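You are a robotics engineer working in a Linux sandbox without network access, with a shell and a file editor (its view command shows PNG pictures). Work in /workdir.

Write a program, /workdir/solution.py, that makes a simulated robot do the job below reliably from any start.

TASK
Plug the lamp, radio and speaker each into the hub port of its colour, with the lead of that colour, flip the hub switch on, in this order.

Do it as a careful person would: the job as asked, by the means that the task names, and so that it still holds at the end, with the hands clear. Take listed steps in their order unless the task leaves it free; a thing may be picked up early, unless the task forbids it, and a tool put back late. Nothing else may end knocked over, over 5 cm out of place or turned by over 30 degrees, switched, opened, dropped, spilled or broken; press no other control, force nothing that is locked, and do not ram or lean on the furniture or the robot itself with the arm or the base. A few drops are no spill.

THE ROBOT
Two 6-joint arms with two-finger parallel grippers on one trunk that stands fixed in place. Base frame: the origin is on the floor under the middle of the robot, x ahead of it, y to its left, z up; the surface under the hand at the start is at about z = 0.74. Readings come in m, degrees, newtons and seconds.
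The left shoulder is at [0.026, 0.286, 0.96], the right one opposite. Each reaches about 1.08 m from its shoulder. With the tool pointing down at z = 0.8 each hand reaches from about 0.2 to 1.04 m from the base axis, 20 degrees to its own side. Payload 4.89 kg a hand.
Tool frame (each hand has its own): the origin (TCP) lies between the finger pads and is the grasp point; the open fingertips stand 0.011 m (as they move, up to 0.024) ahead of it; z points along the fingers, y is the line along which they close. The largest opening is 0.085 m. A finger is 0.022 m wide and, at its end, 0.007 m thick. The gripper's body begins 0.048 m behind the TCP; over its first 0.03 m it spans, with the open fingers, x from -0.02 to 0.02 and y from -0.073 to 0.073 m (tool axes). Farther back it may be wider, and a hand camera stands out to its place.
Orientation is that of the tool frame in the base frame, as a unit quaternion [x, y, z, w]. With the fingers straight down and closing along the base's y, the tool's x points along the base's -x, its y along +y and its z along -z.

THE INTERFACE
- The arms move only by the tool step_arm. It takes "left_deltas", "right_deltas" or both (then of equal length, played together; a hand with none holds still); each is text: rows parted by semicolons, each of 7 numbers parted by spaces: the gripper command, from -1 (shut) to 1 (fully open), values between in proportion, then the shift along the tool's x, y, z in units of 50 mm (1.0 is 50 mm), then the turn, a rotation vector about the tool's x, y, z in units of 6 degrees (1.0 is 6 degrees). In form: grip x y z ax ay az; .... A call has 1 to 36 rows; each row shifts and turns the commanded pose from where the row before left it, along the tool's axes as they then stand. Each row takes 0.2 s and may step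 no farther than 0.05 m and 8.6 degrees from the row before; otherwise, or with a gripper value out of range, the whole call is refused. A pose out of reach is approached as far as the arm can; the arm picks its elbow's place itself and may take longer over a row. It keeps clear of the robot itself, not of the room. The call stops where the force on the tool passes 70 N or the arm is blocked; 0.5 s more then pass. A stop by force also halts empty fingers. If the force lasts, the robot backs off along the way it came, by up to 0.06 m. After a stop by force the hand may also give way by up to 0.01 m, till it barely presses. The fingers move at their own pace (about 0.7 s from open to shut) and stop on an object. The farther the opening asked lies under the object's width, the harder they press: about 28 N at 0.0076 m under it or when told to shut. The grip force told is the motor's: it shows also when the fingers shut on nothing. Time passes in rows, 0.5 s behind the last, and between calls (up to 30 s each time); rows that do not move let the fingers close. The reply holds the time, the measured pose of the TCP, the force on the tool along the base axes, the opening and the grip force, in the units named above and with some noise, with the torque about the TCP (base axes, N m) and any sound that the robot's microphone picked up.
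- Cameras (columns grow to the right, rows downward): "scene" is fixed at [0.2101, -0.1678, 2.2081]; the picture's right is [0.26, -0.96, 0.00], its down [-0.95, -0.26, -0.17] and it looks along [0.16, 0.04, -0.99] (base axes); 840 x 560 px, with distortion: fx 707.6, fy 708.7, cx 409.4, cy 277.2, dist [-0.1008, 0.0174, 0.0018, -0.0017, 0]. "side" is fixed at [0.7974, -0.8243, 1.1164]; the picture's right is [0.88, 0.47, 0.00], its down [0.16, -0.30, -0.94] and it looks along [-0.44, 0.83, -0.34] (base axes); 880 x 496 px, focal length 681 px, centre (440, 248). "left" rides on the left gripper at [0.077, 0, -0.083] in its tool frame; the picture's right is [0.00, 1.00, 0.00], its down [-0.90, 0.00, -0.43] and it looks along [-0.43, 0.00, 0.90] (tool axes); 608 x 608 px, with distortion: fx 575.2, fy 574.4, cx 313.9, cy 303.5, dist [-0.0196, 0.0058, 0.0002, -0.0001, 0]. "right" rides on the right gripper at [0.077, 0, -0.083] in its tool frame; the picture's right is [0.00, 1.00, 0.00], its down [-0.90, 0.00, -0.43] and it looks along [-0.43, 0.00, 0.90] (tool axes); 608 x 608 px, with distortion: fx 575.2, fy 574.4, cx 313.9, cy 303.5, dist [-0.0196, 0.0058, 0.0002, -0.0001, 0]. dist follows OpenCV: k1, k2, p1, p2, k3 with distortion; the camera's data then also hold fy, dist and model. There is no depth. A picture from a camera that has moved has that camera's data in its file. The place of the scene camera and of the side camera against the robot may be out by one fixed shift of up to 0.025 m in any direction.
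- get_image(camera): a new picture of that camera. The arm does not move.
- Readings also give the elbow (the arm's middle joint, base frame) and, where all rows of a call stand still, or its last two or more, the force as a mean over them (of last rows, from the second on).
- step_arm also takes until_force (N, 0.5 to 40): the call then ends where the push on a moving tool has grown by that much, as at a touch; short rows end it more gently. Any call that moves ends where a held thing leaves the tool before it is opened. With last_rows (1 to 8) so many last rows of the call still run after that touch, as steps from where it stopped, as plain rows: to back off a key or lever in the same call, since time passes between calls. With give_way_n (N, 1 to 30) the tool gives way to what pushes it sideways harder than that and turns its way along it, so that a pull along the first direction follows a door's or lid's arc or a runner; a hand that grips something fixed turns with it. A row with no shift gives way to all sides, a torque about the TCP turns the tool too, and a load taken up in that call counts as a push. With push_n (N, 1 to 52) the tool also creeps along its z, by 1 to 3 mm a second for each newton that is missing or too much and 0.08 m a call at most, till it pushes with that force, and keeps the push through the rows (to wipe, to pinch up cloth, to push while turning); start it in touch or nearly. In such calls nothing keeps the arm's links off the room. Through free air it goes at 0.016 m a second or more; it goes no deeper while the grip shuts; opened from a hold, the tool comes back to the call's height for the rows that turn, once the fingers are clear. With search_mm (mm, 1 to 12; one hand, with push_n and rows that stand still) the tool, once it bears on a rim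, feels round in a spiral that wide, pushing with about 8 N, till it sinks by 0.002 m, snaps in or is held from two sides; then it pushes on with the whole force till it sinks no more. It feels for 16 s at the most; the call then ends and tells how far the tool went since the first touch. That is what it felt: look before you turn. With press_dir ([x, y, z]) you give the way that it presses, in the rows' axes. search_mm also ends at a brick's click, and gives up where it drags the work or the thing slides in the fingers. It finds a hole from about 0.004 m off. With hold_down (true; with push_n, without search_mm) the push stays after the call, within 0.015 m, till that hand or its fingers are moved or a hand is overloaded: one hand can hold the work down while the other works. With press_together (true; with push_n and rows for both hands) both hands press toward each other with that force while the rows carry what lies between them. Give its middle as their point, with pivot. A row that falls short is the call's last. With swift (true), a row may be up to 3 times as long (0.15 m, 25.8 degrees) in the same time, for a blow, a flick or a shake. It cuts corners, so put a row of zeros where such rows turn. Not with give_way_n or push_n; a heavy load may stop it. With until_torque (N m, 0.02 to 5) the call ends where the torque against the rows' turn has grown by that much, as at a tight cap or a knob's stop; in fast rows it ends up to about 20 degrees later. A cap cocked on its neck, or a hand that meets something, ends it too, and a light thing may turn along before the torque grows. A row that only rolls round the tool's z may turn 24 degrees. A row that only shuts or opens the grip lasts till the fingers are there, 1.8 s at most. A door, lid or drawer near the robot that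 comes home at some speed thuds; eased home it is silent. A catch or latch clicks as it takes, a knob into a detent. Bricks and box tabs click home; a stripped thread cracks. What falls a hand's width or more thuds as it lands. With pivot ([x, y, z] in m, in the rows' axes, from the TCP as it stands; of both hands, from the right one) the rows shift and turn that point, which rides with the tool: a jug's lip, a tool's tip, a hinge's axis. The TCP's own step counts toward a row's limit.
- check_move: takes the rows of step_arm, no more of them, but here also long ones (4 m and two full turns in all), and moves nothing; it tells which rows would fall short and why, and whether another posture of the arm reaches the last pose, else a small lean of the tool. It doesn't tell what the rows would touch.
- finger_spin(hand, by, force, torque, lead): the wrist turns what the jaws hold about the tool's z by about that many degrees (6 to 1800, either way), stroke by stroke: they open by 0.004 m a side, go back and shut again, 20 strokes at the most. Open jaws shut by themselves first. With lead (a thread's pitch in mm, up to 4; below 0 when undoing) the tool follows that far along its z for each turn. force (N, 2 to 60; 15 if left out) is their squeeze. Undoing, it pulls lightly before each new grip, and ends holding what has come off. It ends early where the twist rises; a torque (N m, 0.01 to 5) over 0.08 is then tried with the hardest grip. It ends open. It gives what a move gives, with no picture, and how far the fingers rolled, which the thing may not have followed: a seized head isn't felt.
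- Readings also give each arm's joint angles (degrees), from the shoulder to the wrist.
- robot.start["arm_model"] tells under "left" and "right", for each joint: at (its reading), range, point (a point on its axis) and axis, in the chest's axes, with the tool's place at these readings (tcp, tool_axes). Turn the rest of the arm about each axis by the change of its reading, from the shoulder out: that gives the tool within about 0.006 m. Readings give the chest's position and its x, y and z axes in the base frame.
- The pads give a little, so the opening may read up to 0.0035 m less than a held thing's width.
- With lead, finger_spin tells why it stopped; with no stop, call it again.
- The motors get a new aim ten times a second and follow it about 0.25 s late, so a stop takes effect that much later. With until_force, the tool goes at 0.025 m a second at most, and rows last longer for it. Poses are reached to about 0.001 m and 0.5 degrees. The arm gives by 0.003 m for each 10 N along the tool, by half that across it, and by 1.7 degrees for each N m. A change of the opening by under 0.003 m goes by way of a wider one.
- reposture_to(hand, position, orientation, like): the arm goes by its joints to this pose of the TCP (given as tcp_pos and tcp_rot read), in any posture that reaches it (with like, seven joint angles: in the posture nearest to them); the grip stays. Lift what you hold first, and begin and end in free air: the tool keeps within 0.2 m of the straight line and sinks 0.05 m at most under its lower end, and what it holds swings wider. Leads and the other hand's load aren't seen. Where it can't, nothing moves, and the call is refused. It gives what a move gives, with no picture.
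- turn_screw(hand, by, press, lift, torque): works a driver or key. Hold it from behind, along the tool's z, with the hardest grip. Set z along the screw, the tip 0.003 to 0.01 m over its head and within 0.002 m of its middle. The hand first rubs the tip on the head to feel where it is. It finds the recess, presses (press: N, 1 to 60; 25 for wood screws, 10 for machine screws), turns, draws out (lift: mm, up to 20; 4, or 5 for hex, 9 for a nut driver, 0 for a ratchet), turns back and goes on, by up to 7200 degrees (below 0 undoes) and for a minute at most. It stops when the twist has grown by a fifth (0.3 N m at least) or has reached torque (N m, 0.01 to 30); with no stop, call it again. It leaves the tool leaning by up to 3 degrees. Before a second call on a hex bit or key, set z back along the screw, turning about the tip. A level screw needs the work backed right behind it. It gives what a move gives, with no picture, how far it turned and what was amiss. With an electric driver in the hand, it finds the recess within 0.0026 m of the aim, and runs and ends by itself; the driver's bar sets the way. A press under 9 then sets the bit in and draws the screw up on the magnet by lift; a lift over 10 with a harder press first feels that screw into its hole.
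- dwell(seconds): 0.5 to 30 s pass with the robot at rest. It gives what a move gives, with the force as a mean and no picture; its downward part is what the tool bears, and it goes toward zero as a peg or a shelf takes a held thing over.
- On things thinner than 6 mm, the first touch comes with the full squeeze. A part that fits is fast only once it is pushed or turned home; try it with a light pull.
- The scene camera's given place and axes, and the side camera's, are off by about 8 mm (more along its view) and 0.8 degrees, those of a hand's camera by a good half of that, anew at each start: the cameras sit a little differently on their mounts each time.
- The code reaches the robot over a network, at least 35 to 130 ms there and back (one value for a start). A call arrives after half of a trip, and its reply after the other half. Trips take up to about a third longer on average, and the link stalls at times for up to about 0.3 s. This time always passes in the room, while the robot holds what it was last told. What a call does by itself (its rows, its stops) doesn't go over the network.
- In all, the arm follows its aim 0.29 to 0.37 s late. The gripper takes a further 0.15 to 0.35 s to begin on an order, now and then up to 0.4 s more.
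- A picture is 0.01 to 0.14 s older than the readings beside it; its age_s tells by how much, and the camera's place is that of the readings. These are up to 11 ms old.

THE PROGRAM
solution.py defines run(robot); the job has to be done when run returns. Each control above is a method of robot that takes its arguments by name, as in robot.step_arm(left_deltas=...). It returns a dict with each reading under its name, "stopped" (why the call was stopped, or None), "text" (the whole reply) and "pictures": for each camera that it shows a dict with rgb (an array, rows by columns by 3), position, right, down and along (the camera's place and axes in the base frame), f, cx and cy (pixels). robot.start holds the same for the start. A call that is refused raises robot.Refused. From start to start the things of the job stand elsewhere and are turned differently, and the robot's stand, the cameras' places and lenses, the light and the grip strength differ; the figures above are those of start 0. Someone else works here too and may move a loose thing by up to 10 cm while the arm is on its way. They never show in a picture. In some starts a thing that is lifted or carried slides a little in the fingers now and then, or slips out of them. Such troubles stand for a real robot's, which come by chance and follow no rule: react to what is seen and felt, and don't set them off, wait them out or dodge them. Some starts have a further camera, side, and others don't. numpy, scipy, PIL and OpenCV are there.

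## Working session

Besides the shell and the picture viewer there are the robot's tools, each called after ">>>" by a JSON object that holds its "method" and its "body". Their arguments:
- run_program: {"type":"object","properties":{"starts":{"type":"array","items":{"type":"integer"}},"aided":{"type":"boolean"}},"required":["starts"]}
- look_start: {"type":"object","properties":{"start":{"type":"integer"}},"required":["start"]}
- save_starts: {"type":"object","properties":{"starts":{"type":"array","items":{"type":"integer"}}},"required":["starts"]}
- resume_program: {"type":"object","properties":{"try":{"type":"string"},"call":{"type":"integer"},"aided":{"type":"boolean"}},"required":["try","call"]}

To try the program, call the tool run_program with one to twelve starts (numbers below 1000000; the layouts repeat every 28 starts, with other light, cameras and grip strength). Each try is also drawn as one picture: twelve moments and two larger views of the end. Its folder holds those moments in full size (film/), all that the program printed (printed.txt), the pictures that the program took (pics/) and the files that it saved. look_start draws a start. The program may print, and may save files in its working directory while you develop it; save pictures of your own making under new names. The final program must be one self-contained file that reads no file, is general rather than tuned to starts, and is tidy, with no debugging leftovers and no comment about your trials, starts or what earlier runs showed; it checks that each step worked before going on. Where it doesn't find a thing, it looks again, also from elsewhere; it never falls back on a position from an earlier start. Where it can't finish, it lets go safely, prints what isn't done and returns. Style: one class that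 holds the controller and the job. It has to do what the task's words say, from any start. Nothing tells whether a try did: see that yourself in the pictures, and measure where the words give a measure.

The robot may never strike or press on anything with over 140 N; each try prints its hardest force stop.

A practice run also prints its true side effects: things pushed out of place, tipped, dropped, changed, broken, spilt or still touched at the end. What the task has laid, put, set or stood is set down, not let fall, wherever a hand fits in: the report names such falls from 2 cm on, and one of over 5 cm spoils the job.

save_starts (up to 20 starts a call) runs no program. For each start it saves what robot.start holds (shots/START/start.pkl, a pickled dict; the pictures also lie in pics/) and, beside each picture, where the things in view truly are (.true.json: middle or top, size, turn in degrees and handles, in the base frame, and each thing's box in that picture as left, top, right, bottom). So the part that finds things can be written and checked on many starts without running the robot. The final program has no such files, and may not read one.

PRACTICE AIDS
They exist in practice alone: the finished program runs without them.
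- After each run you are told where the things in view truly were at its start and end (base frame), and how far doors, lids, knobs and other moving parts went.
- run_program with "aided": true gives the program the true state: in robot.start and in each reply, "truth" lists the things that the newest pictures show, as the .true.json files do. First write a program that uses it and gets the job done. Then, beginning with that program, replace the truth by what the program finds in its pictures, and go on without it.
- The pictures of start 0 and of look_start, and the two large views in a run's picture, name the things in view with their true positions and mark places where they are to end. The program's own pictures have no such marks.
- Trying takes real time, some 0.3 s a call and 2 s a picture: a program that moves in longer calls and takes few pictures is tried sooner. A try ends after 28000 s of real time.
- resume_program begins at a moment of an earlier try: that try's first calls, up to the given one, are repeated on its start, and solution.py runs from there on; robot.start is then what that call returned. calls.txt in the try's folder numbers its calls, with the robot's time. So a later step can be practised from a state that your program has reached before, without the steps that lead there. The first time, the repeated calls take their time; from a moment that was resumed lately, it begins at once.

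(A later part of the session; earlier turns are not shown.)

View /workdir/v/a.png

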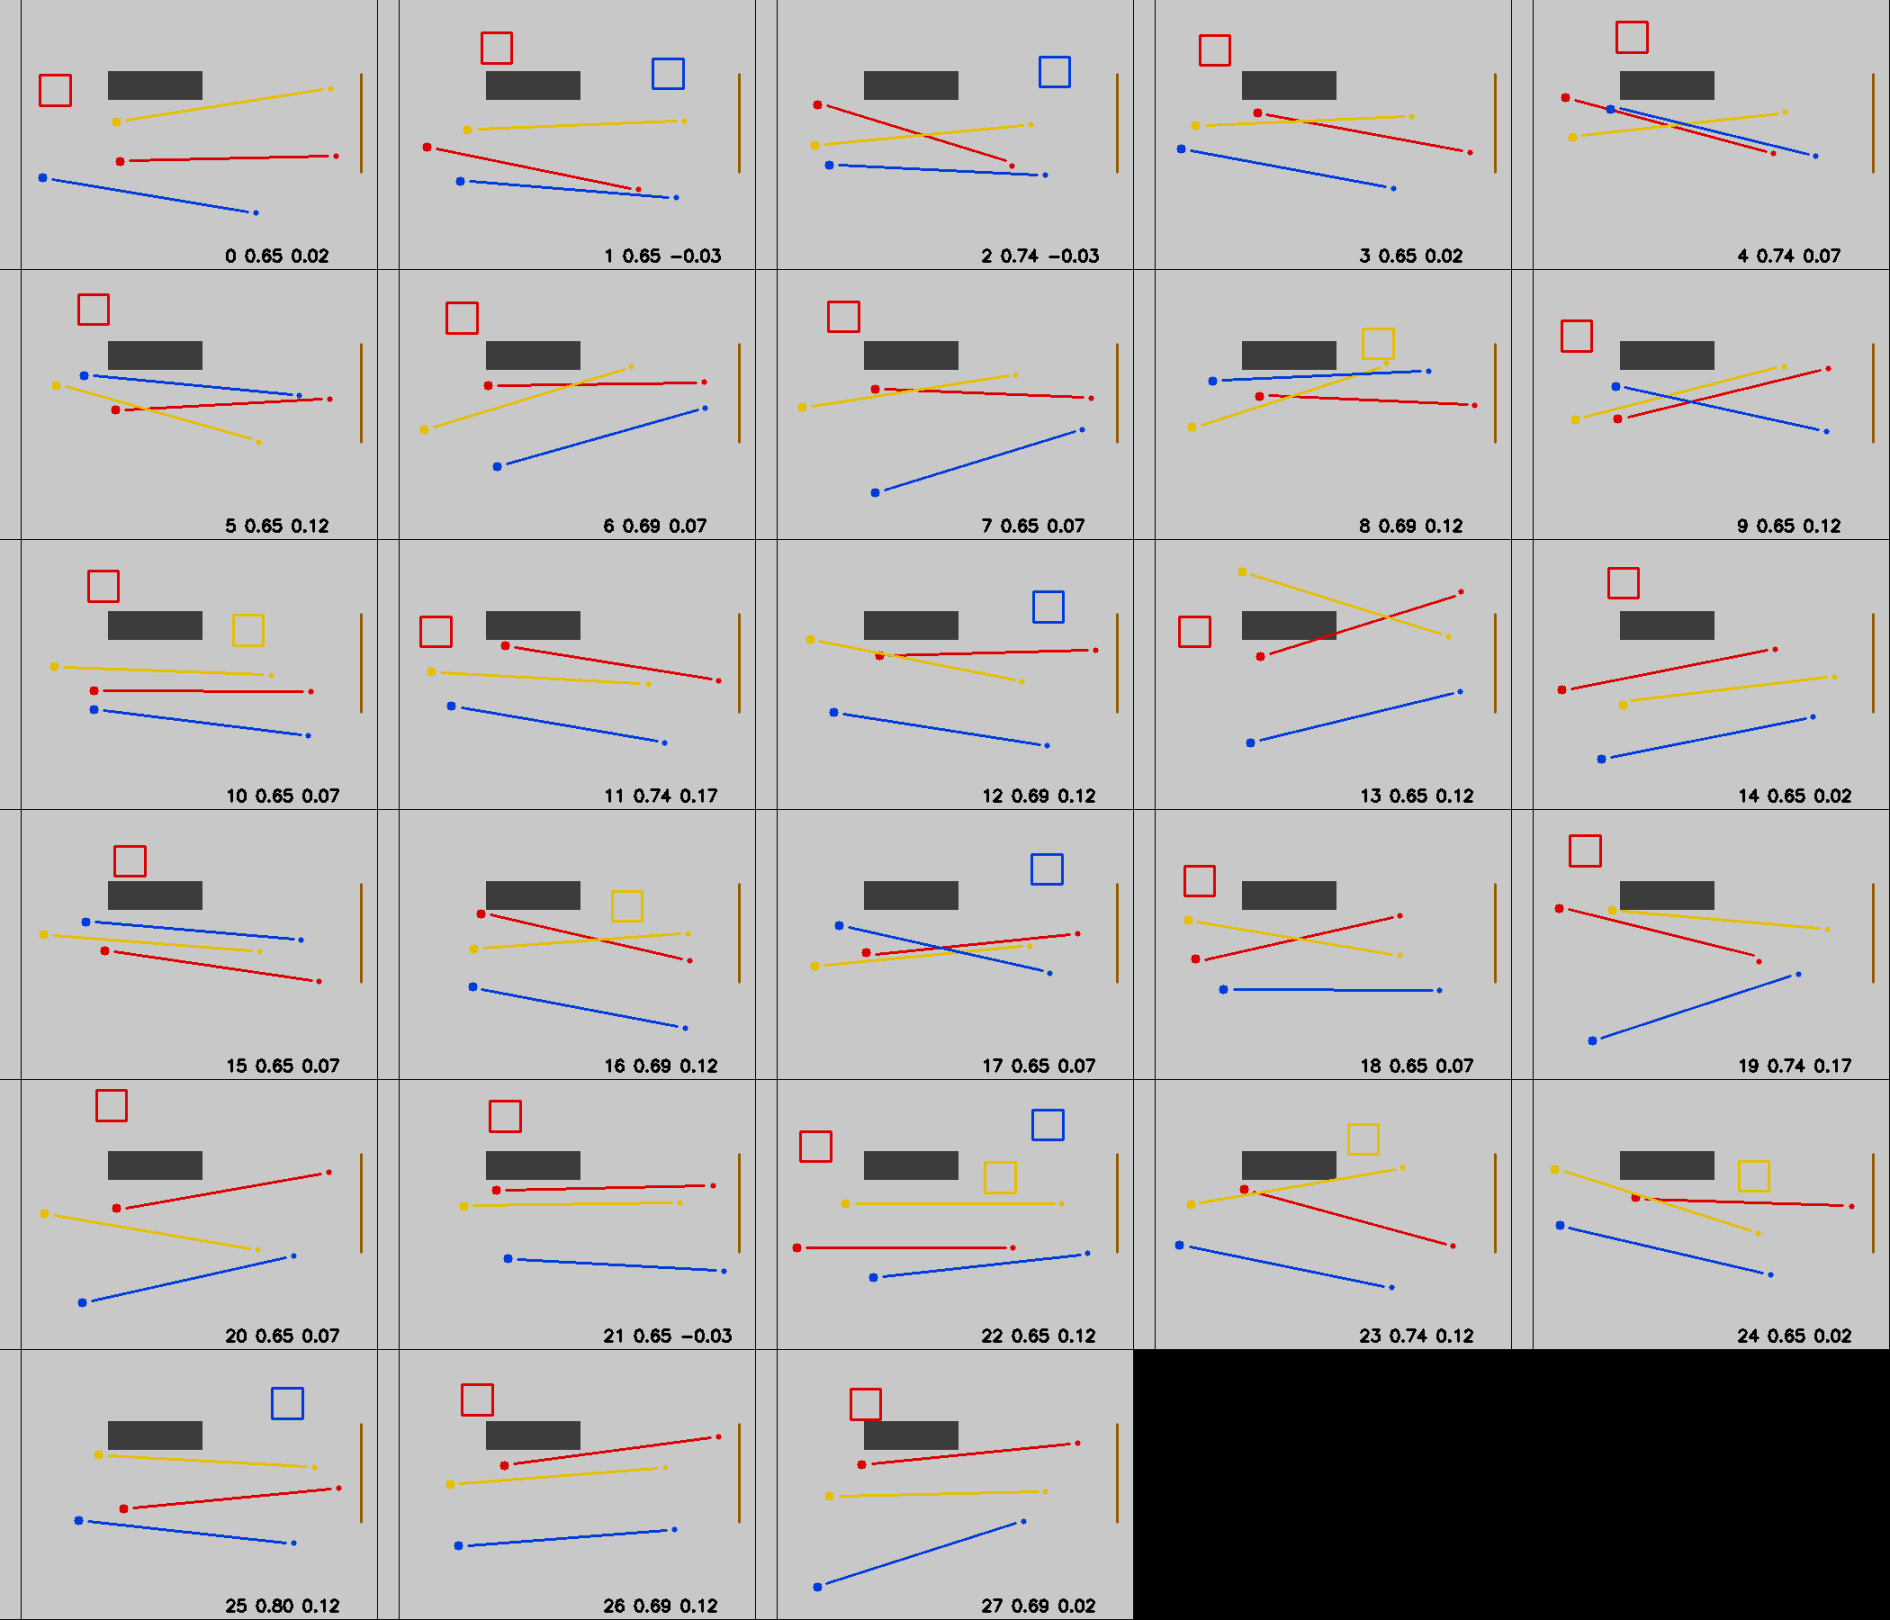

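```bash
cd /workdir && wc -l src/*.py dev/*.py && cat src/p0_head.py src/p1_geometry.py src/p2_pictures.py
```

```text
    55 src/p0_head.py
   185 src/p1_geometry.py
   141 src/p2_pictures.py
    80 src/p3_hub.py
   206 src/p4_plugs.py
    45 src/p5_devices.py
   797 src/p6_job.py
    68 dev/base.py
    22 dev/cal.py
    64 dev/collect.py
    19 dev/e1.py
    23 dev/e2.py
    41 dev/e3.py
    19 dev/e4.py
    14 dev/ed.py
   113 dev/harness.py
    68 dev/kin.py
    22 dev/lay.py
     8 dev/lib.py
    22 dev/lint.py
    14 dev/mk.py
    17 dev/mont.py
    34 dev/see.py
    12 dev/sheet.py
    14 dev/sheet2.py
    13 dev/t1.py
    25 dev/t10.py
    11 dev/t11.py
    15 dev/t12.py
    26 dev/t13.py
    65 dev/t2.py
    13 dev/t3.py
    20 dev/t4.py
     5 dev/t5.py
    14 dev/t6.py
    34 dev/t7.py
    19 dev/t8.py
    13 dev/t9.py
    16 dev/util.py
    11 dev/x1.py
     7 dev/x_hook.py
    13 dev/x_lift.py
     6 dev/x_stop.py
  2429 total
"""Plug the lamp, the radio and the speaker into a USB hub, then switch the hub on."""
from functools import lru_cache
from itertools import product
from types import SimpleNamespace

import cv2
import numpy as np
from scipy.interpolate import interp1d
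from scipy.ndimage import gaussian_filter1d
from scipy.optimize import least_squares
from scipy.spatial.transform import Rotation, Slerp

UP = np.array([0.0, 0.0, 1.0])
COMPASS = np.array([[np.cos(a), np.sin(a)] for a in np.linspace(0, 2 * np.pi, 48, endpoint=False)])
HANDS = ("left", "right")
MAX_OPENING = 0.085
HAND_BOXES = [((-0.020, -0.040, -0.100), (0.020, 0.040, -0.048)),
              ((-0.060, -0.040, -0.160), (0.045, 0.040, -0.080)),
              ((0.058, -0.020, -0.125), (0.105, 0.020, -0.072))]

COLOURS = {"red": SimpleNamespace(hue=1, spread=13, saturation=0.42, mix=(1.0, -0.8, -0.2)),
           "yellow": SimpleNamespace(hue=47, spread=9, saturation=0.5, mix=(0.4, 0.6, -1.0)),
           "blue": SimpleNamespace(hue=220, spread=15, saturation=0.42, mix=(-0.8, -0.2, 1.0))}

# The hub's frame lies on its top, in the middle port; y runs toward the red port.
PORTS = {"red": 0.04, "yellow": 0.0, "blue": -0.04}
PATCH = (0.00885, 0.01285)
HUB_HEIGHT = 0.030
SWITCH = -0.080
ROCKER = ((-0.0136, -0.0081, 0.001), (0.0136, 0.0081, 0.0053))
ROCKER_TILT = np.radians(12)
HUB_BOXES = [((-0.025, -0.104, -0.03), (0.025, 0.064, 0.0)),
             ((-0.013, -0.128, -0.03), (0.013, 0.088, -0.023)),
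             ((0.024, -0.090, -0.03), (0.054, -0.070, -0.010)),
             ((-0.014, SWITCH - 0.009, 0.0), (0.014, SWITCH + 0.009, 0.008))]

# A plug's frame lies in the front face of its body; z runs toward its tip, y across its width.
PLUGS = {"A": SimpleNamespace(body=(0.0080, 0.0152, 0.0180), shell=(0.0045, 0.0120, 0.0115), relief=0.0024),
         "C": SimpleNamespace(body=(0.0060, 0.0107, 0.0155), shell=(0.0025, 0.0080, 0.0068), relief=0.0021)}
ROUNDING = 0.0018
CABLE_RADIUS = 0.00175

# A device's frame lies in the socket on its top; y runs along the socket.
DEVICES = {"red": SimpleNamespace(name="lamp", height=0.060),
           "yellow": SimpleNamespace(name="radio", height=0.052),
           "blue": SimpleNamespace(name="speaker", height=0.058)}
SOCKET_RIM = (0.0039, 0.0069)
DEVICE_HALF = (0.030, 0.029)

# Where to look from high above, in the hub's frame.
OVERVIEWS = [(-0.07, 0.09), (-0.07, -0.15), (0.09, 0.09), (0.09, -0.17), (-0.23, 0.08), (-0.23, -0.15), (-0.07, -0.32)]
PARKED = {"left": (0.42, 0.40, 1.05), "right": (0.42, -0.42, 1.05)}
OTHER = {"left": "right", "right": "left"}


# ---------------------------------------------------------------- geometry

def unit(v):
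    v = np.asarray(v, float)
    return v / np.linalg.norm(v)


def turn(axis, by):
    """Rotation matrix about a unit axis."""
    x, y, z = axis
    k = np.array([[0, -z, y], [z, 0, -x], [-y, x, 0]])
    return np.eye(3) + np.sin(by) * k + (1 - np.cos(by)) * k @ k


def angle(u, v, axis):
    """Signed angle from u to v about a unit axis."""
    return np.arctan2(np.cross(u, v) @ axis, u @ v - (u @ axis) * (v @ axis))


def heading(degrees):
    return np.array([np.cos(np.radians(degrees)), np.sin(np.radians(degrees)), 0.0])


def bearing(v):
    return np.degrees(np.arctan2(v[1], v[0]))


def frame(origin, z, x):
    """4 x 4 pose with this z axis and its x axis as near to x as may be."""
    z = unit(z)
    x = unit(x - z * (np.asarray(x) @ z))
    pose = np.eye(4)
    pose[:3] = np.stack([x, np.cross(z, x), z, origin], 1)
    return pose


def motion(shift=(0, 0, 0), rotvec=(0, 0, 0)):
    pose = np.eye(4)
    pose[:3, :3] = cv2.Rodrigues(np.array(rotvec, float))[0]
    pose[:3, 3] = shift
    return pose


def rotvec_of(pose):
    return Rotation.from_matrix(pose[:3, :3]).as_rotvec()


def inverse(pose):
    return np.linalg.inv(pose)


def place(pose, points):
    return np.asarray(points, float) @ pose[:3, :3].T + pose[:3, 3]


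def shifted(pose, by):
    return motion(by) @ pose


def raised(pose, by):
    return shifted(pose, UP * by)


def apart(a, b):
    """Distance in m and angle in degrees between two poses."""
    between = inverse(a) @ b
    return np.linalg.norm(between[:3, 3]), np.degrees(np.linalg.norm(rotvec_of(between)))


def pointing_down(origin, side, lean=0.0):
    """Tool pose with the camera toward the bearing `side` and the fingers leaning that way."""
    h, a = heading(side), np.radians(lean)
    return frame(origin, h * np.sin(a) - UP * np.cos(a), h * np.cos(a) + UP * np.sin(a))


def box_corners(low, high):
    return np.array(list(product(*zip(low, high))), float)


# ---------------------------------------------------------------- arm and gripper

def arm_from_model(model, chest, chest_axes):
    """The six joints of an arm in the base frame."""
    keep = [i for i, a in enumerate(model["axis"]) if np.linalg.norm(a) > 0.5]
    axes, tool = np.array(chest_axes), np.array(model["tool_axes"]) @ np.array(chest_axes)
    point = np.array(model["point"])[keep] @ axes + chest
    axis = np.array([unit(a) for a in np.array(model["axis"])[keep] @ axes])
    tool = frame(np.array(model["tcp"]) @ axes + chest, tool[2], tool[0])
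    wrist = point[5] + axis[5] * ((point[4] - point[5]) @ axis[5])
    return SimpleNamespace(
        keep=keep, at=np.radians(model["at"])[keep], limits=np.radians(model["range"])[keep], point=point, axis=axis,
        tool=tool, wrist=wrist, hand_length=(tool[:3, 3] - wrist) @ tool[:3, 2])


def forward(arm, joints):
    pose = np.eye(4)
    for point, axis, change in zip(arm.point, arm.axis, joints - arm.at):
        link = motion(rotvec=axis * change)
        link[:3, 3] = point - link[:3, :3] @ point
        pose = pose @ link
    return pose @ arm.tool


def solve_arm(arm, pose, margin=4.0):
    """Joint angles for a tool pose in the arm's starting posture, or None."""
    p, a, n = arm.point, arm.axis, arm.axis[1]
    wrist = pose[:3, 3] - pose[:3, 2] * arm.hand_length - p[0]
    offset = (arm.wrist - p[0]) @ n
    if np.hypot(*wrist[:2]) < abs(offset) + 0.1:
        return None

    def swing(v):
        return np.arctan2(v[1], v[0]) - np.arcsin(offset / np.hypot(*v[:2]))

    def flat(v):
        return v - n * (v @ n)

    d1 = (swing(wrist) - swing(arm.wrist - p[0])) * np.sign(a[0][2])
    back = turn(a[0], -d1)
    wrist, rot = back @ wrist + p[0], back @ pose[:3, :3]
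    across = np.cross(n, rot[:, 2])
    if np.linalg.norm(across) < 0.25:
        return None
    fifth = unit(across) * np.sign(np.cross(n, arm.tool[:3, 2]) @ a[4])
    goal = flat(wrist - fifth * ((arm.wrist - p[3]) @ a[4]) - p[1])
    upper, fore = flat(p[2] - p[1]), flat(p[3] - p[2])
    cosine = (goal @ goal - upper @ upper - fore @ fore) / (2 * np.linalg.norm(upper) * np.linalg.norm(fore))
    if abs(cosine) >= np.cos(np.radians(4 * margin)):
        return None
    bend = angle(upper, fore, n)
    d3 = np.sign(bend) * np.arccos(cosine) - bend
    d2 = angle(upper + turn(n, d3) @ fore, goal, n)
    pitch = angle(a[4], fifth, n)
    rot = turn(n, -pitch) @ rot
    d5 = angle(arm.tool[:3, 2], rot[:, 2], a[4])
    d6 = angle(arm.tool[:3, 0], turn(a[4], -d5) @ rot[:, 0], a[5])
    joints = arm.at + [d1, d2, d3 * np.sign(a[2] @ n), (pitch - d2 - d3) * np.sign(a[3] @ n), d5, d6]
    middle = arm.limits.mean(1)
    joints = middle + (joints - middle + np.pi) % (2 * np.pi) - np.pi
    room = np.minimum(joints - arm.limits[:, 0], arm.limits[:, 1] - joints)
    return joints if room.min() >= np.radians(margin) else None


def fingertip(opening):
    """How far the fingertips stand ahead of the TCP; they swing on links."""
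    link = 0.0573
    return 0.0243 - link + np.sqrt(link ** 2 - (opening / 2 - 0.005) ** 2)


def finger_boxes(opening):
    """Pads, their backs and the links of both fingers, as (low, high) in the tool frame."""
    half, tip = opening / 2, fingertip(opening)
    parts = [(0.011, 0.0, 0.007, 0.0375, 0.0), (0.008, 0.007, 0.0135, 0.0375, 0.005),
             (0.019, 0.0, 0.016, 0.060, 0.034), (0.014, 0.016, 0.033, 0.060, 0.040),
             (0.014, 0.020, 0.045, 0.080, 0.056), (0.014, 0.030, 0.057, 0.100, 0.072)]
    boxes = []
    for (wide, inner, outer, rear, front), sign in product(parts, (-1, 1)):
        ys = sorted((sign * (half + inner), sign * min(half + outer, 0.075)))
        boxes.append(((-wide, ys[0], tip - rear), (wide, ys[1], tip - front)))
    return boxes


@lru_cache(maxsize=None)
def hand_parts(millimetres):
    """For each part of the gripper, its camera and the wrist, points all over it in the tool frame."""
    parts = []
    for low, high in finger_boxes(millimetres / 1000) + HAND_BOXES:
        spacing = 0.004 if high[2] > 0 else 0.009
        grid = [np.linspace(a, b, int((b - a) / spacing) + 2) for a, b in zip(low, high)]
        block = np.stack(np.meshgrid(*grid), -1).reshape(-1, 3)
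        parts.append(block[np.any(np.isclose(block, low) | np.isclose(block, high), axis=1)])
    return parts


def hand_points(opening):
    return np.vstack(hand_parts(round(opening * 1000)))


def row_text(start, end, opening):
    """One row of step_arm."""
    step = inverse(start) @ end
    numbers = [2 * opening / MAX_OPENING - 1, *step[:3, 3] / 0.05, *np.degrees(rotvec_of(step)) / 6]
    return " ".join(f"{number:.5f}" for number in numbers)


# ---------------------------------------------------------------- pictures

def make_view(picture, pose=None):
    """A picture with its camera, scaled so that the grey table comes out neutral and about 1."""
    rgb = picture["rgb"].astype(np.float32)
    pixels = rgb[::4, ::4].reshape(-1, 3) + 1
    pixels = pixels[pixels.max(1) > 0.6 * np.percentile(pixels.max(1), 85)]
    greyness = pixels[:, 2] / pixels[:, 0]
    grey = pixels[(greyness > 0.5) & (greyness < 1.25) & (pixels[:, 1] < 1.2 * pixels[:, 0])]
    grey = grey if len(grey) > 200 else pixels
    greyness = grey[:, 2] / grey[:, 0]
    white = np.median(grey[greyness >= 0.93 * np.percentile(greyness, 80)], axis=0)
    image = (rgb / white).astype(np.float32)
    hue, saturation, value = cv2.split(cv2.cvtColor(cv2.GaussianBlur(image, (0, 0), 0.7), cv2.COLOR_RGB2HSV))
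    masks = {name: (np.abs((hue - c.hue + 180) % 360 - 180) < c.spread) & (saturation > c.saturation)
             & (value * saturation > 0.16) for name, c in COLOURS.items()}
    if pose is None:
        pose = frame(picture["position"], picture["along"], picture["right"])
    return SimpleNamespace(
        image=image, masks=masks, value=value, saturation=saturation, pose=pose,
        focal=np.array([picture["f"], picture.get("fy", picture["f"])]),
        centre=np.array([picture["cx"], picture["cy"]]),
        dist=np.array(picture.get("dist", np.zeros(5)), float), blind=np.zeros(value.shape, bool),
        hidden={}, outlines={})


def project(view, points, pose=None):
    local = place(inverse(view.pose if pose is None else pose), points)
    depth = np.maximum(local[..., 2], 1e-3)
    x, y = np.clip(local[..., 0] / depth, -1.5, 1.5), np.clip(local[..., 1] / depth, -1.5, 1.5)
    k1, k2, p1, p2, k3 = view.dist
    r2 = x * x + y * y
    radial = 1 + r2 * (k1 + r2 * (k2 + r2 * k3))
    bent = [x * radial + 2 * p1 * x * y + p2 * (r2 + 2 * x * x), y * radial + p1 * (r2 + 2 * y * y) + 2 * p2 * x * y]
    return np.stack(bent, -1) * view.focal + view.centre


def rays(view, pixels):
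    flat = ((np.asarray(pixels, float) - view.centre) / view.focal).reshape(-1, 1, 2)
    flat = cv2.undistortPoints(flat, np.eye(3), view.dist).reshape(-1, 2)
    return np.column_stack([flat, np.ones(len(flat))]) @ view.pose[:3, :3].T


def on_level(view, pixels, height):
    """Where the rays through these pixels meet a level plane."""
    ray, eye = rays(view, pixels), view.pose[:3, 3]
    return eye + ray * ((height - eye[2]) / np.minimum(ray[:, 2], -1e-3))[:, None]


def level_scale(view, height):
    """Pixels per metre on a level plane, in the middle of the picture."""
    return view.focal[0] * -view.pose[2, 2] / (view.pose[2, 3] - height)


def sample(layer, pixels, outside=0.0):
    """Interpolated values of a picture layer at any array of pixels."""
    pixels = np.asarray(pixels, np.float32)
    grid = pixels if pixels.ndim == 3 else pixels.reshape(-1, 1, 2)
    values = cv2.remap(layer.astype(np.float32), grid, None, cv2.INTER_LINEAR, borderValue=(outside,) * 3)
    return values.reshape(pixels.shape[:-1] + layer.shape[2:])


def level_grid(centre, half, step):
    """Points of a level square; the first index runs along x, the second along y."""
    span = np.arange(-half, half + step / 2, step)
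    return np.stack(np.meshgrid(span, span, [0.0], indexing="ij"), -1)[:, :, 0] + centre


def outline_mask(view, solids, nearer_than=np.inf):
    """The pixels that convex solids cover."""
    mask = np.zeros(view.value.shape, np.uint8)
    for points in solids:
        depth = place(inverse(view.pose), points)[:, 2]
        points = points[(depth > 0.015) & (depth < nearer_than)]
        if len(points) > 2:
            cv2.fillConvexPoly(mask, cv2.convexHull(np.round(project(view, points)).astype(np.int32)), 1)
    return mask > 0


def disc(radius):
    return cv2.getStructuringElement(cv2.MORPH_ELLIPSE, (2 * int(round(radius)) + 1,) * 2)


def grown(mask, radius):
    return cv2.dilate(mask.astype(np.uint8), disc(radius)) > 0


def opened(mask, radius):
    return cv2.morphologyEx(mask.astype(np.uint8), cv2.MORPH_OPEN, disc(radius)) > 0


def closed(mask, radius):
    return cv2.morphologyEx(mask.astype(np.uint8), cv2.MORPH_CLOSE, disc(radius)) > 0


def blobs(mask, least=1):
    count, labels, stats, _ = cv2.connectedComponentsWithStats(mask.astype(np.uint8))
    return [labels == i for i in range(1, count) if stats[i, cv2.CC_STAT_AREA] >= least]


def tint(view, colour):
    """How strongly each pixel shows this colour; any grey gives zero."""
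    return view.image @ np.array(COLOURS[colour].mix, np.float32)


def coloured(view):
    """Pixels of any strong colour."""
    return (view.saturation > 0.4) & (view.saturation * view.value > 0.15) & ~view.blind


def find_edges(layer, pixels, normals, reach, least):
    """Along each outward normal, how far off the layer falls most steeply, and whether it falls clearly."""
    steps = np.arange(-reach - 3, reach + 3.01, 0.5)
    profile = sample(layer, pixels[:, None] + steps[None, :, None] * normals[:, None])
    slope = -gaussian_filter1d(profile, 1.6, axis=1, order=1)
    rows, inner = np.arange(len(pixels)), slice(6, len(steps) - 6)
    best = 6 + np.argmax(slope[:, inner] * (1 - 0.3 * (steps[inner] / reach) ** 2), axis=1)
    before, peak, after = slope[rows, best - 1], slope[rows, best], slope[rows, best + 1]
    nudge = np.clip((before - after) / (2 * np.minimum(before - 2 * peak + after, -1e-9)), -1, 1)
    inside, outside = profile[rows, best - 5], profile[rows, best + 5]
    return steps[best] + 0.5 * nudge, (inside - outside > least) & (outside < 0.6 * inside)


def rim_points(half_x, half_y, each=12):
    """Points on the sides of a level rectangle and their outward directions."""
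    along = np.linspace(-0.75, 0.75, each)[:, None]
    sides = np.array([[1, 0, 0], [0, 1, 0], [-1, 0, 0], [0, -1, 0]], float)
    points = [(out + along * np.cross(UP, out)) * [half_x, half_y, 0] for out in sides]
    return np.vstack(points), np.repeat(sides, each, axis=0)


def rim_edges(view, layer, points, outward, reach, least):
    """Measured edge pixels for the rim of a level shape, their normals and which of them are good."""
    pixels = project(view, points)
    tangent = project(view, points + 1e-4 * np.cross(UP, outward)) - pixels
    normals = tangent[:, ::-1] * [1, -1] / np.linalg.norm(tangent, axis=1)[:, None]
    normals *= np.sign(np.sum(normals * (project(view, points + 1e-4 * outward) - pixels), axis=1))[:, None]
    offset, good = find_edges(layer, pixels, normals, reach, least)
    return pixels + offset[:, None] * normals, normals, good & (sample(view.blind, pixels, 1.0) < 0.1)
```

```bash
cd /workdir && cat src/p3_hub.py src/p4_plugs.py src/p5_devices.py
```

```text
# ---------------------------------------------------------------- hub

def find_hub(view, height):
    """The hub's pose if its three coloured ports are in view, and their pixels."""
    spots = {}
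    for colour in PORTS:
        spots[colour] = []
        metres = np.linalg.norm(on_level(view, [view.centre], height)[0] - view.pose[:3, 3]) / view.focal[0]
        solid = opened(closed(view.masks[colour], 0.003 / metres), 0.003 / metres)
        for blob in blobs(solid, 12):
            hull = cv2.convexHull(np.argwhere(blob)[:, ::-1].astype(np.int32))[:, 0]
            middle, size, _ = cv2.minAreaRect(on_level(view, hull, height)[:, :2].astype(np.float32))
            if 0.010 < min(size) < 0.024 and 0.018 < max(size) < 0.033:
                spots[colour].append(np.array([*middle, height]))
    best, found = 0.012, None
    for red, yellow, blue in product(*spots.values()):
        length = np.linalg.norm(red - blue)
        miss = 2 * np.linalg.norm((red + blue) / 2 - yellow) + 0.7 * abs(length - PORTS["red"] + PORTS["blue"])
        if miss < best:
            best, found = miss, np.array([red, yellow, blue])
    if found is None:
        return None, None
    return frame(found.mean(0), UP, np.cross(found[0] - found[2], UP)), project(view, found)


def fit_cameras(sightings, hub):
    """The hub's pose and each hand camera's offset on its mount, from (hand, view, port pixels)."""
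    middles = np.array([[0, y, 0] for y in PORTS.values()])
    rim, outward = rim_points(*PATCH)

    def unpack(x):
        mounts = {hand: motion(x[4 + 6 * i:7 + 6 * i], x[7 + 6 * i:10 + 6 * i]) for i, hand in enumerate(HANDS)}
        return hub @ motion(x[:3], (0, 0, x[3])), mounts

    def misses(x, edges):
        pose, mounts = unpack(x)
        parts = [x[4:] / np.tile(np.repeat([0.01, 0.02], 3), 2)]
        for hand, view, camera, points, pixels, normals in edges:
            miss = project(view, place(pose, points), camera @ mounts[hand]) - pixels
            parts.append(miss.ravel() if normals is None else np.sum(miss * normals, axis=1))
        return np.concatenate(parts)

    x = np.zeros(16)
    cameras = [view.pose for _, view, _ in sightings]
    edges = [(hand, view, view.pose, middles, pixels, None) for hand, view, pixels in sightings]
    for reach in (6, 3, None):
        fit = least_squares(misses, x, args=(edges,), x_scale=1e-3, loss="soft_l1")
        x = fit.x
        pose, mounts = unpack(x)
        if reach is None:
            return pose, mounts, np.sqrt(np.mean(np.minimum(fit.fun ** 2, 9)))
        edges = []
        for ((hand, view, _), camera), (colour, y) in product(zip(sightings, cameras), PORTS.items()):
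            view.pose = camera @ mounts[hand]
            points = rim + [0, y, 0]
            pixels, normals, good = rim_edges(view, tint(view, colour), place(pose, points),
                                              outward @ pose[:3, :3].T, reach, 0.15)
            edges.append((hand, view, camera, points[good], pixels[good], normals[good]))


def rocker_is_on(view, hub):
    """Whether the white rocker is tilted down at its far end, which bears the I; None if that is hidden."""
    on, off = (outline_mask(view, [place(hub @ motion((0, SWITCH, 0.001), (0, tilt, 0)), box_corners(*ROCKER))])
               for tilt in (ROCKER_TILT, -ROCKER_TILT))
    seen = ~view.blind & ~grown(coloured(view), 2)
    if min(np.sum(on & ~off & seen), np.sum(off & ~on & seen)) < 60:
        return None
    return view.value[on & ~off & seen].mean() > view.value[off & ~on & seen].mean()


def slot_colour(view, port):
    """How much colour a port's slot shows against the patch round it; a plug in it brings that up to about 1."""
    slot = outline_mask(view, [place(port, box_corners((-0.002, -0.005, 0), (0.002, 0.005, 0)))])
    patch = outline_mask(view, [place(port, box_corners((-PATCH[0], -PATCH[1], 0), (*PATCH, 0)))])
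    if not slot.any() or np.any(patch & view.blind):
        return np.nan
    chroma = view.saturation * view.value
    return np.mean(chroma[slot]) / np.median(chroma[patch])


# ---------------------------------------------------------------- plugs

def plug_parts(kind):
    """Body, strain relief and shell of a plug, each as points and a radius round their hull."""
    plug = PLUGS[kind]
    x, y, length = plug.body[0] / 2 - ROUNDING, plug.body[1] / 2 - ROUNDING, plug.body[2]
    body = box_corners((-x, -y, ROUNDING - length), (x, y, -ROUNDING))
    relief = np.array([[0, 0, -length], [0, 0, -length - 0.014]])
    x, y = plug.shell[0] / 2, plug.shell[1] / 2
    return (body, ROUNDING), (relief, plug.relief), (box_corners((-x, -y, 0), (x, y, plug.shell[2])), 0.0)


def body_middle(kind, pose):
    return place(pose, (0, 0, -PLUGS[kind].body[2] / 2))


def pixels_per_metre(view, point):
    return view.focal[0] / max(place(inverse(view.pose), point)[2], 0.02)


def part_distances(view, kind, pose, pixels):
    """How far these pixels lie outside the outline of each part of a plug, in pixels."""
    scale, distances = pixels_per_metre(view, pose[:3, 3]), []
    for points, radius in plug_parts(kind):
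        corners = project(view, place(pose, points))
        sides = corners[1:] - corners[0]
        sides = sides[:, ::-1] * [1, -1] / (np.linalg.norm(sides, axis=1)[:, None] + 1e-9)
        ways = np.vstack([sides, -sides, COMPASS]).T
        distances.append((pixels @ ways - (corners @ ways).max(0)).max(1) - radius * scale)
    return distances


def colour_distance(view, kind, pose, pixels):
    """How far these pixels lie outside the coloured part of a plug, of which the shell may hide some."""
    body, relief, shell = part_distances(view, kind, pose, pixels)
    if place(inverse(pose), view.pose[:3, 3])[2] > 0:
        body = np.maximum(body, -shell)
    return np.minimum(body, relief)


def hidden(view, colour):
    """Pixels where something else may hide this colour."""
    if colour not in view.hidden:
        others = np.any([mask for name, mask in view.masks.items() if name != colour], axis=0)
        view.hidden[colour] = view.blind | grown(others, 3)
    return view.hidden[colour]


def colour_outline(view, colour):
    """The pixels along the outlines of everything in this colour."""
    if colour not in view.outlines:
        lines, _ = cv2.findContours(closed(view.masks[colour], 1).astype(np.uint8), cv2.RETR_LIST, cv2.CHAIN_APPROX_NONE)
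        pixels = np.vstack([line[:, 0] for line in lines] + [np.zeros((0, 2), int)])
        inside = np.all((pixels > 1) & (pixels < np.array(view.value.shape[::-1]) - 2), axis=1)
        view.outlines[colour] = pixels[inside & ~hidden(view, colour)[pixels[:, 1], pixels[:, 0]]].astype(float)
    return view.outlines[colour]


def key_on_plug(view, colour, kind, pose):
    """Mask the colour by how strong it is on this plug, which sheen or shade may have changed."""
    strength = cv2.GaussianBlur(tint(view, colour), (0, 0), 0.7)
    body = outline_mask(view, [place(pose, plug_parts(kind)[0][0])]) & ~view.blind
    if body.any():
        others = [mask for name, mask in view.masks.items() if name != colour]
        level = max(0.5 * np.percentile(strength[body], 60), 0.06)
        view.masks[colour] = (strength > level) & (view.saturation > 0.22) & ~np.any(others, axis=0)
        view.outlines.pop(colour, None)


def fit_plug(views, colour, kind, guess, across, spread):
    """The pose whose outline fits the pictures best.

    `spread` is how far the guess may be off: in mm square to `across`, along it and along the plug,
    then in degrees about these three axes.
    """
    spread = np.r_[np.array(spread[:3]) / 1000, np.radians(spread[3:])]
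    middle = frame(body_middle(kind, guess), guess[:3, 2], np.cross(across, guess[:3, 2]))
    offset = inverse(middle) @ guess

    def unpack(x):
        return middle @ motion(x[:3] * spread[:3], x[3:6] * spread[3:]) @ offset

    def misses(x, outlines, soft):
        pose = unpack(x)
        miss = np.concatenate([colour_distance(view, kind, pose, pixels) for view, pixels in zip(views, outlines)])
        miss -= 0.6 * x[6]
        return np.r_[np.sign(miss) * soft * np.sqrt(np.log1p((miss / soft) ** 2)), 2 * x]

    x = np.zeros(7)
    for reach, soft in ((0.006, 5.0), (0.0025, 2.0), (0.001, 1.0)):
        outlines, pose = [], unpack(x)
        for view in views:
            pixels, scale = colour_outline(view, colour), pixels_per_metre(view, pose[:3, 3])
            pixels = pixels[part_distances(view, kind, pose, pixels)[0] < 0.006 * scale]
            outlines.append(pixels[np.abs(colour_distance(view, kind, pose, pixels)) < reach * scale + 1.5])
        x = least_squares(misses, x, args=(outlines, soft), max_nfev=6, xtol=1e-3, ftol=1e-3).x
    return unpack(x)


def plug_match(view, colour, kind, pose):
    """From 0 to 1, how well the colour fills the plug's outline and keeps out of its surroundings."""
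    scale = pixels_per_metre(view, pose[:3, 3])
    middle = project(view, body_middle(kind, pose))
    pixels = middle + level_grid(np.zeros(3), 0.017, 0.0007)[..., :2].reshape(-1, 2) * scale
    seen = sample(hidden(view, colour), pixels, 1.0) < 0.5
    filled = sample(view.masks[colour], pixels) > 0.5
    body = part_distances(view, kind, pose, pixels)[0]
    distance = colour_distance(view, kind, pose, pixels)
    inside, near = (distance < -0.7) & (body < 0.006 * scale), (distance > 0.7) & (body < 0.003 * scale + 1)
    if np.sum(inside & seen) < 0.25 * np.sum(inside):
        return 0.0
    return np.sum(filled & inside & seen) / np.sum((inside | near & filled) & seen)


def lying_plug(kind, middle, toward, table, on_edge=False):
    """The pose of a plug that lies on a level with the middle of its body here."""
    thick, wide, long = PLUGS[kind].body
    origin = np.array([middle[0], middle[1], table + (wide if on_edge else thick) / 2]) + heading(toward) * long / 2
    return frame(origin, heading(toward), heading(toward + 90) if on_edge else UP)


def mean_match(views, colour, kind, pose):
    return np.mean([plug_match(view, colour, kind, pose) for view in views])


def fit_lying(views, colour, kind, guess, level):
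    """A plug's pose on a level: flat on it, unless a tilted or raised one fits clearly better."""
    across = np.cross(guess[:3, 2], UP)
    free = fit_plug(views, colour, kind, guess, across, (2, 4, 4, 15, 8, 15))
    flat = lying_plug(kind, body_middle(kind, free), bearing(free[:3, 2]), level, abs(free[2, 0]) < 0.7)
    flat = fit_plug(views, colour, kind, flat, across, (0.1, 4, 4, 15, 0.3, 0.3))
    return flat if mean_match(views, colour, kind, flat) > mean_match(views, colour, kind, free) - 0.025 else free


def fit_held(views, colour, kind, guess, across):
    """A plug's pose between the pads: the guess, unless it has plainly slid."""
    for view in views:
        key_on_plug(view, colour, kind, guess)
    spread = (2, 0.6, 2, 1.5, 5, 1.5)
    fit = fit_plug(views, colour, kind, guess, across, spread)
    if np.linalg.norm(body_middle(kind, fit) - body_middle(kind, guess)) < 0.002 and apart(fit, guess)[1] < 7:
        return guess
    axes = guess[:3, 2], np.cross(across, guess[:3, 2])
    fits = [fit_plug(views, colour, kind, shifted(guess, axis * by), across, spread)
            for axis, by in product(axes, (-0.005, 0.005))]
    return max([guess, fit] + fits, key=lambda pose: mean_match(views, colour, kind, pose))


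def between_pads(plug):
    """A plug's pose in the tool frame, once the pads have centred it and turned it parallel to them."""
    axis = plug[:3, 2] * [1, 0, 1]
    if abs(plug[1, 0]) > abs(plug[1, 1]):
        return frame(plug[:3, 3] * [1, 0, 1], axis, plug[:3, 0] * [0, 1, 0])
    return frame(plug[:3, 3] * [1, 0, 1], axis, np.cross(plug[:3, 1] * [0, 1, 0], axis))


def is_across(plug, way):
    """Whether a plug's width, rather than its thickness, lies along this direction."""
    return bool(abs(plug[:3, 1] @ way) > abs(plug[:3, 0] @ way))


def find_plugs(view, colour, table, ignore):
    """All plugs of this colour that lie in view, the best match first."""
    scale = level_scale(view, table)
    mask = view.masks[colour] & ~ignore
    mask = closed(mask, max(1, 0.0008 * scale)) | closed(mask, 0.003 * scale) & hidden(view, colour) & ~view.blind
    found = []
    for blob in blobs(opened(mask, 0.0026 * scale), 10):
        spots = on_level(view, np.argwhere(blob)[:, ::-1], table + 0.004)
        size = cv2.minAreaRect(spots[:, :2].astype(np.float32))[1]
        if min(size) > 0.028 or max(size) < 0.008 or max(size) > 0.07:
            continue
        depth = cv2.distanceTransform(blob.astype(np.uint8), cv2.DIST_L2, 3)[blob]
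        middle = spots[depth > 0.8 * depth.max()].mean(0)
        tails = mask & grown(blob, 0.006 * scale) & ~grown(blob, 0.0015 * scale)
        guesses = []
        for tail in sorted(blobs(tails, 4), key=np.sum)[-3:]:
            toward = bearing(middle - on_level(view, [np.argwhere(tail).mean(0)[::-1]], table + 0.004)[0])
            for kind, on_edge in product(PLUGS, (False, True)):
                pose = lying_plug(kind, middle, toward, table, on_edge)
                guesses.append(SimpleNamespace(kind=kind, pose=pose, match=plug_match(view, colour, kind, pose)))
        fits = [guess for guess in sorted(guesses, key=lambda guess: -guess.match)[:3] if guess.match > 0.55]
        for fit in fits:
            fit.pose = fit_plug([view], colour, fit.kind, fit.pose, np.cross(fit.pose[:3, 2], UP), (1, 4, 4, 15, 4, 8))
            fit.match = plug_match(view, colour, fit.kind, fit.pose) - 0.03 * abs(fit.pose[2, 1])
        if fits:
            found.append(max(fits, key=lambda fit: fit.match))
    return sorted(found, key=lambda fit: -fit.match)


def cable_spots(mask, scale):
    """Pixels every few mm along a cable, each with the cable's direction in the picture."""
    thin = mask & ~grown(opened(mask, 0.0032 * scale), 0.004 * scale)
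    pixels, spots = np.argwhere(thin)[:, ::-1].astype(float), []
    free = np.ones(len(pixels), bool)
    while free.any():
        distance = np.linalg.norm(pixels - pixels[np.argmax(free)], axis=1)
        free &= distance > 0.005 * scale
        near = pixels[distance < 0.009 * scale]
        if len(near) > 8:
            extent, axes = np.linalg.eigh(np.cov(near.T))
            if extent[1] > max(5 * extent[0], (0.003 * scale) ** 2):
                spots.append((near.mean(0), axes[:, 1]))
    return spots


# ---------------------------------------------------------------- devices

def fit_socket(view, guess):
    """The pose of a device's socket from the edges of its bright rim, of which cables may hide some, or None."""
    rim, outward = rim_points(*SOCKET_RIM)
    scale, pose, cables = pixels_per_metre(view, guess[:3, 3]), guess, grown(coloured(view), 3)
    for reach in (0.0025, 0.001, 0.0007):
        pixels, normals, good = rim_edges(view, view.value, place(pose, rim), outward @ pose[:3, :3].T,
                                          round(reach * scale + 0.5), 0.12)
        good &= sample(cables, pixels) < 0.5
        if np.sum(good.reshape(4, -1).sum(1) >= 3) < 3:
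            return None

        def misses(x):
            miss = project(view, place(pose @ motion((x[0], x[1], 0), (0, 0, x[2])), rim + outward * x[3])) - pixels
            return np.r_[np.sum(miss * normals, axis=1)[good], x[3] / 0.0002]

        x = least_squares(misses, np.zeros(4), x_scale=(1e-3, 1e-3, 0.1, 1e-3), loss="soft_l1", f_scale=0.5).x
        fitting = np.sum(np.abs(misses(x)) < 1.0)
        pose = pose @ motion((x[0], x[1], 0), (0, 0, x[2]))
    return pose if fitting > max(0.4 * len(rim), 0.75 * good.sum()) else None


def find_sockets(view, colour, table, ignore):
    """Free sockets in view: bright rims on the dark top of a block in this colour."""
    height = table + DEVICES[colour].height
    scale = level_scale(view, height)
    around = cv2.morphologyEx(view.value, cv2.MORPH_OPEN, np.ones((int(0.013 * scale) | 1,) * 2, np.uint8))
    bright = (view.value > 1.5 * around + 0.08) & (view.saturation < 0.35) & (around < 0.62) & ~view.blind & ~ignore
    found = []
    for blob in blobs(closed(bright, max(1, 0.0005 * scale)), 30e-6 * scale ** 2):
        hull = cv2.convexHull(np.argwhere(blob)[:, ::-1].astype(np.int32))[:, 0]
        middle, size, turned = cv2.minAreaRect(on_level(view, hull, height)[:, :2].astype(np.float32))
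        if not (0.0055 < min(size) < 0.0105 and 0.011 < max(size) < 0.0175):
            continue
        pose = frame(np.array([*middle, height]), UP, heading(turned + 90 * (size[0] > size[1])))
        top = project(view, place(pose, rim_points(0.012, 0.016)[0]))
        block = outline_mask(view, [place(pose, box_corners((-0.03, -0.032, table - height), (0.03, 0.032, 0)))])
        solid = {name: np.sum(mask & block) for name, mask in view.masks.items()}
        dark = sample(view.value, top, 1.0) < 0.7 * np.median(view.value[blob])
        if dark.mean() > 0.7 and solid[colour] == max(solid.values()) and solid[colour] > 100e-6 * scale ** 2:
            found.append(fit_socket(view, pose))
    return [pose for pose in found if pose is not None]
```

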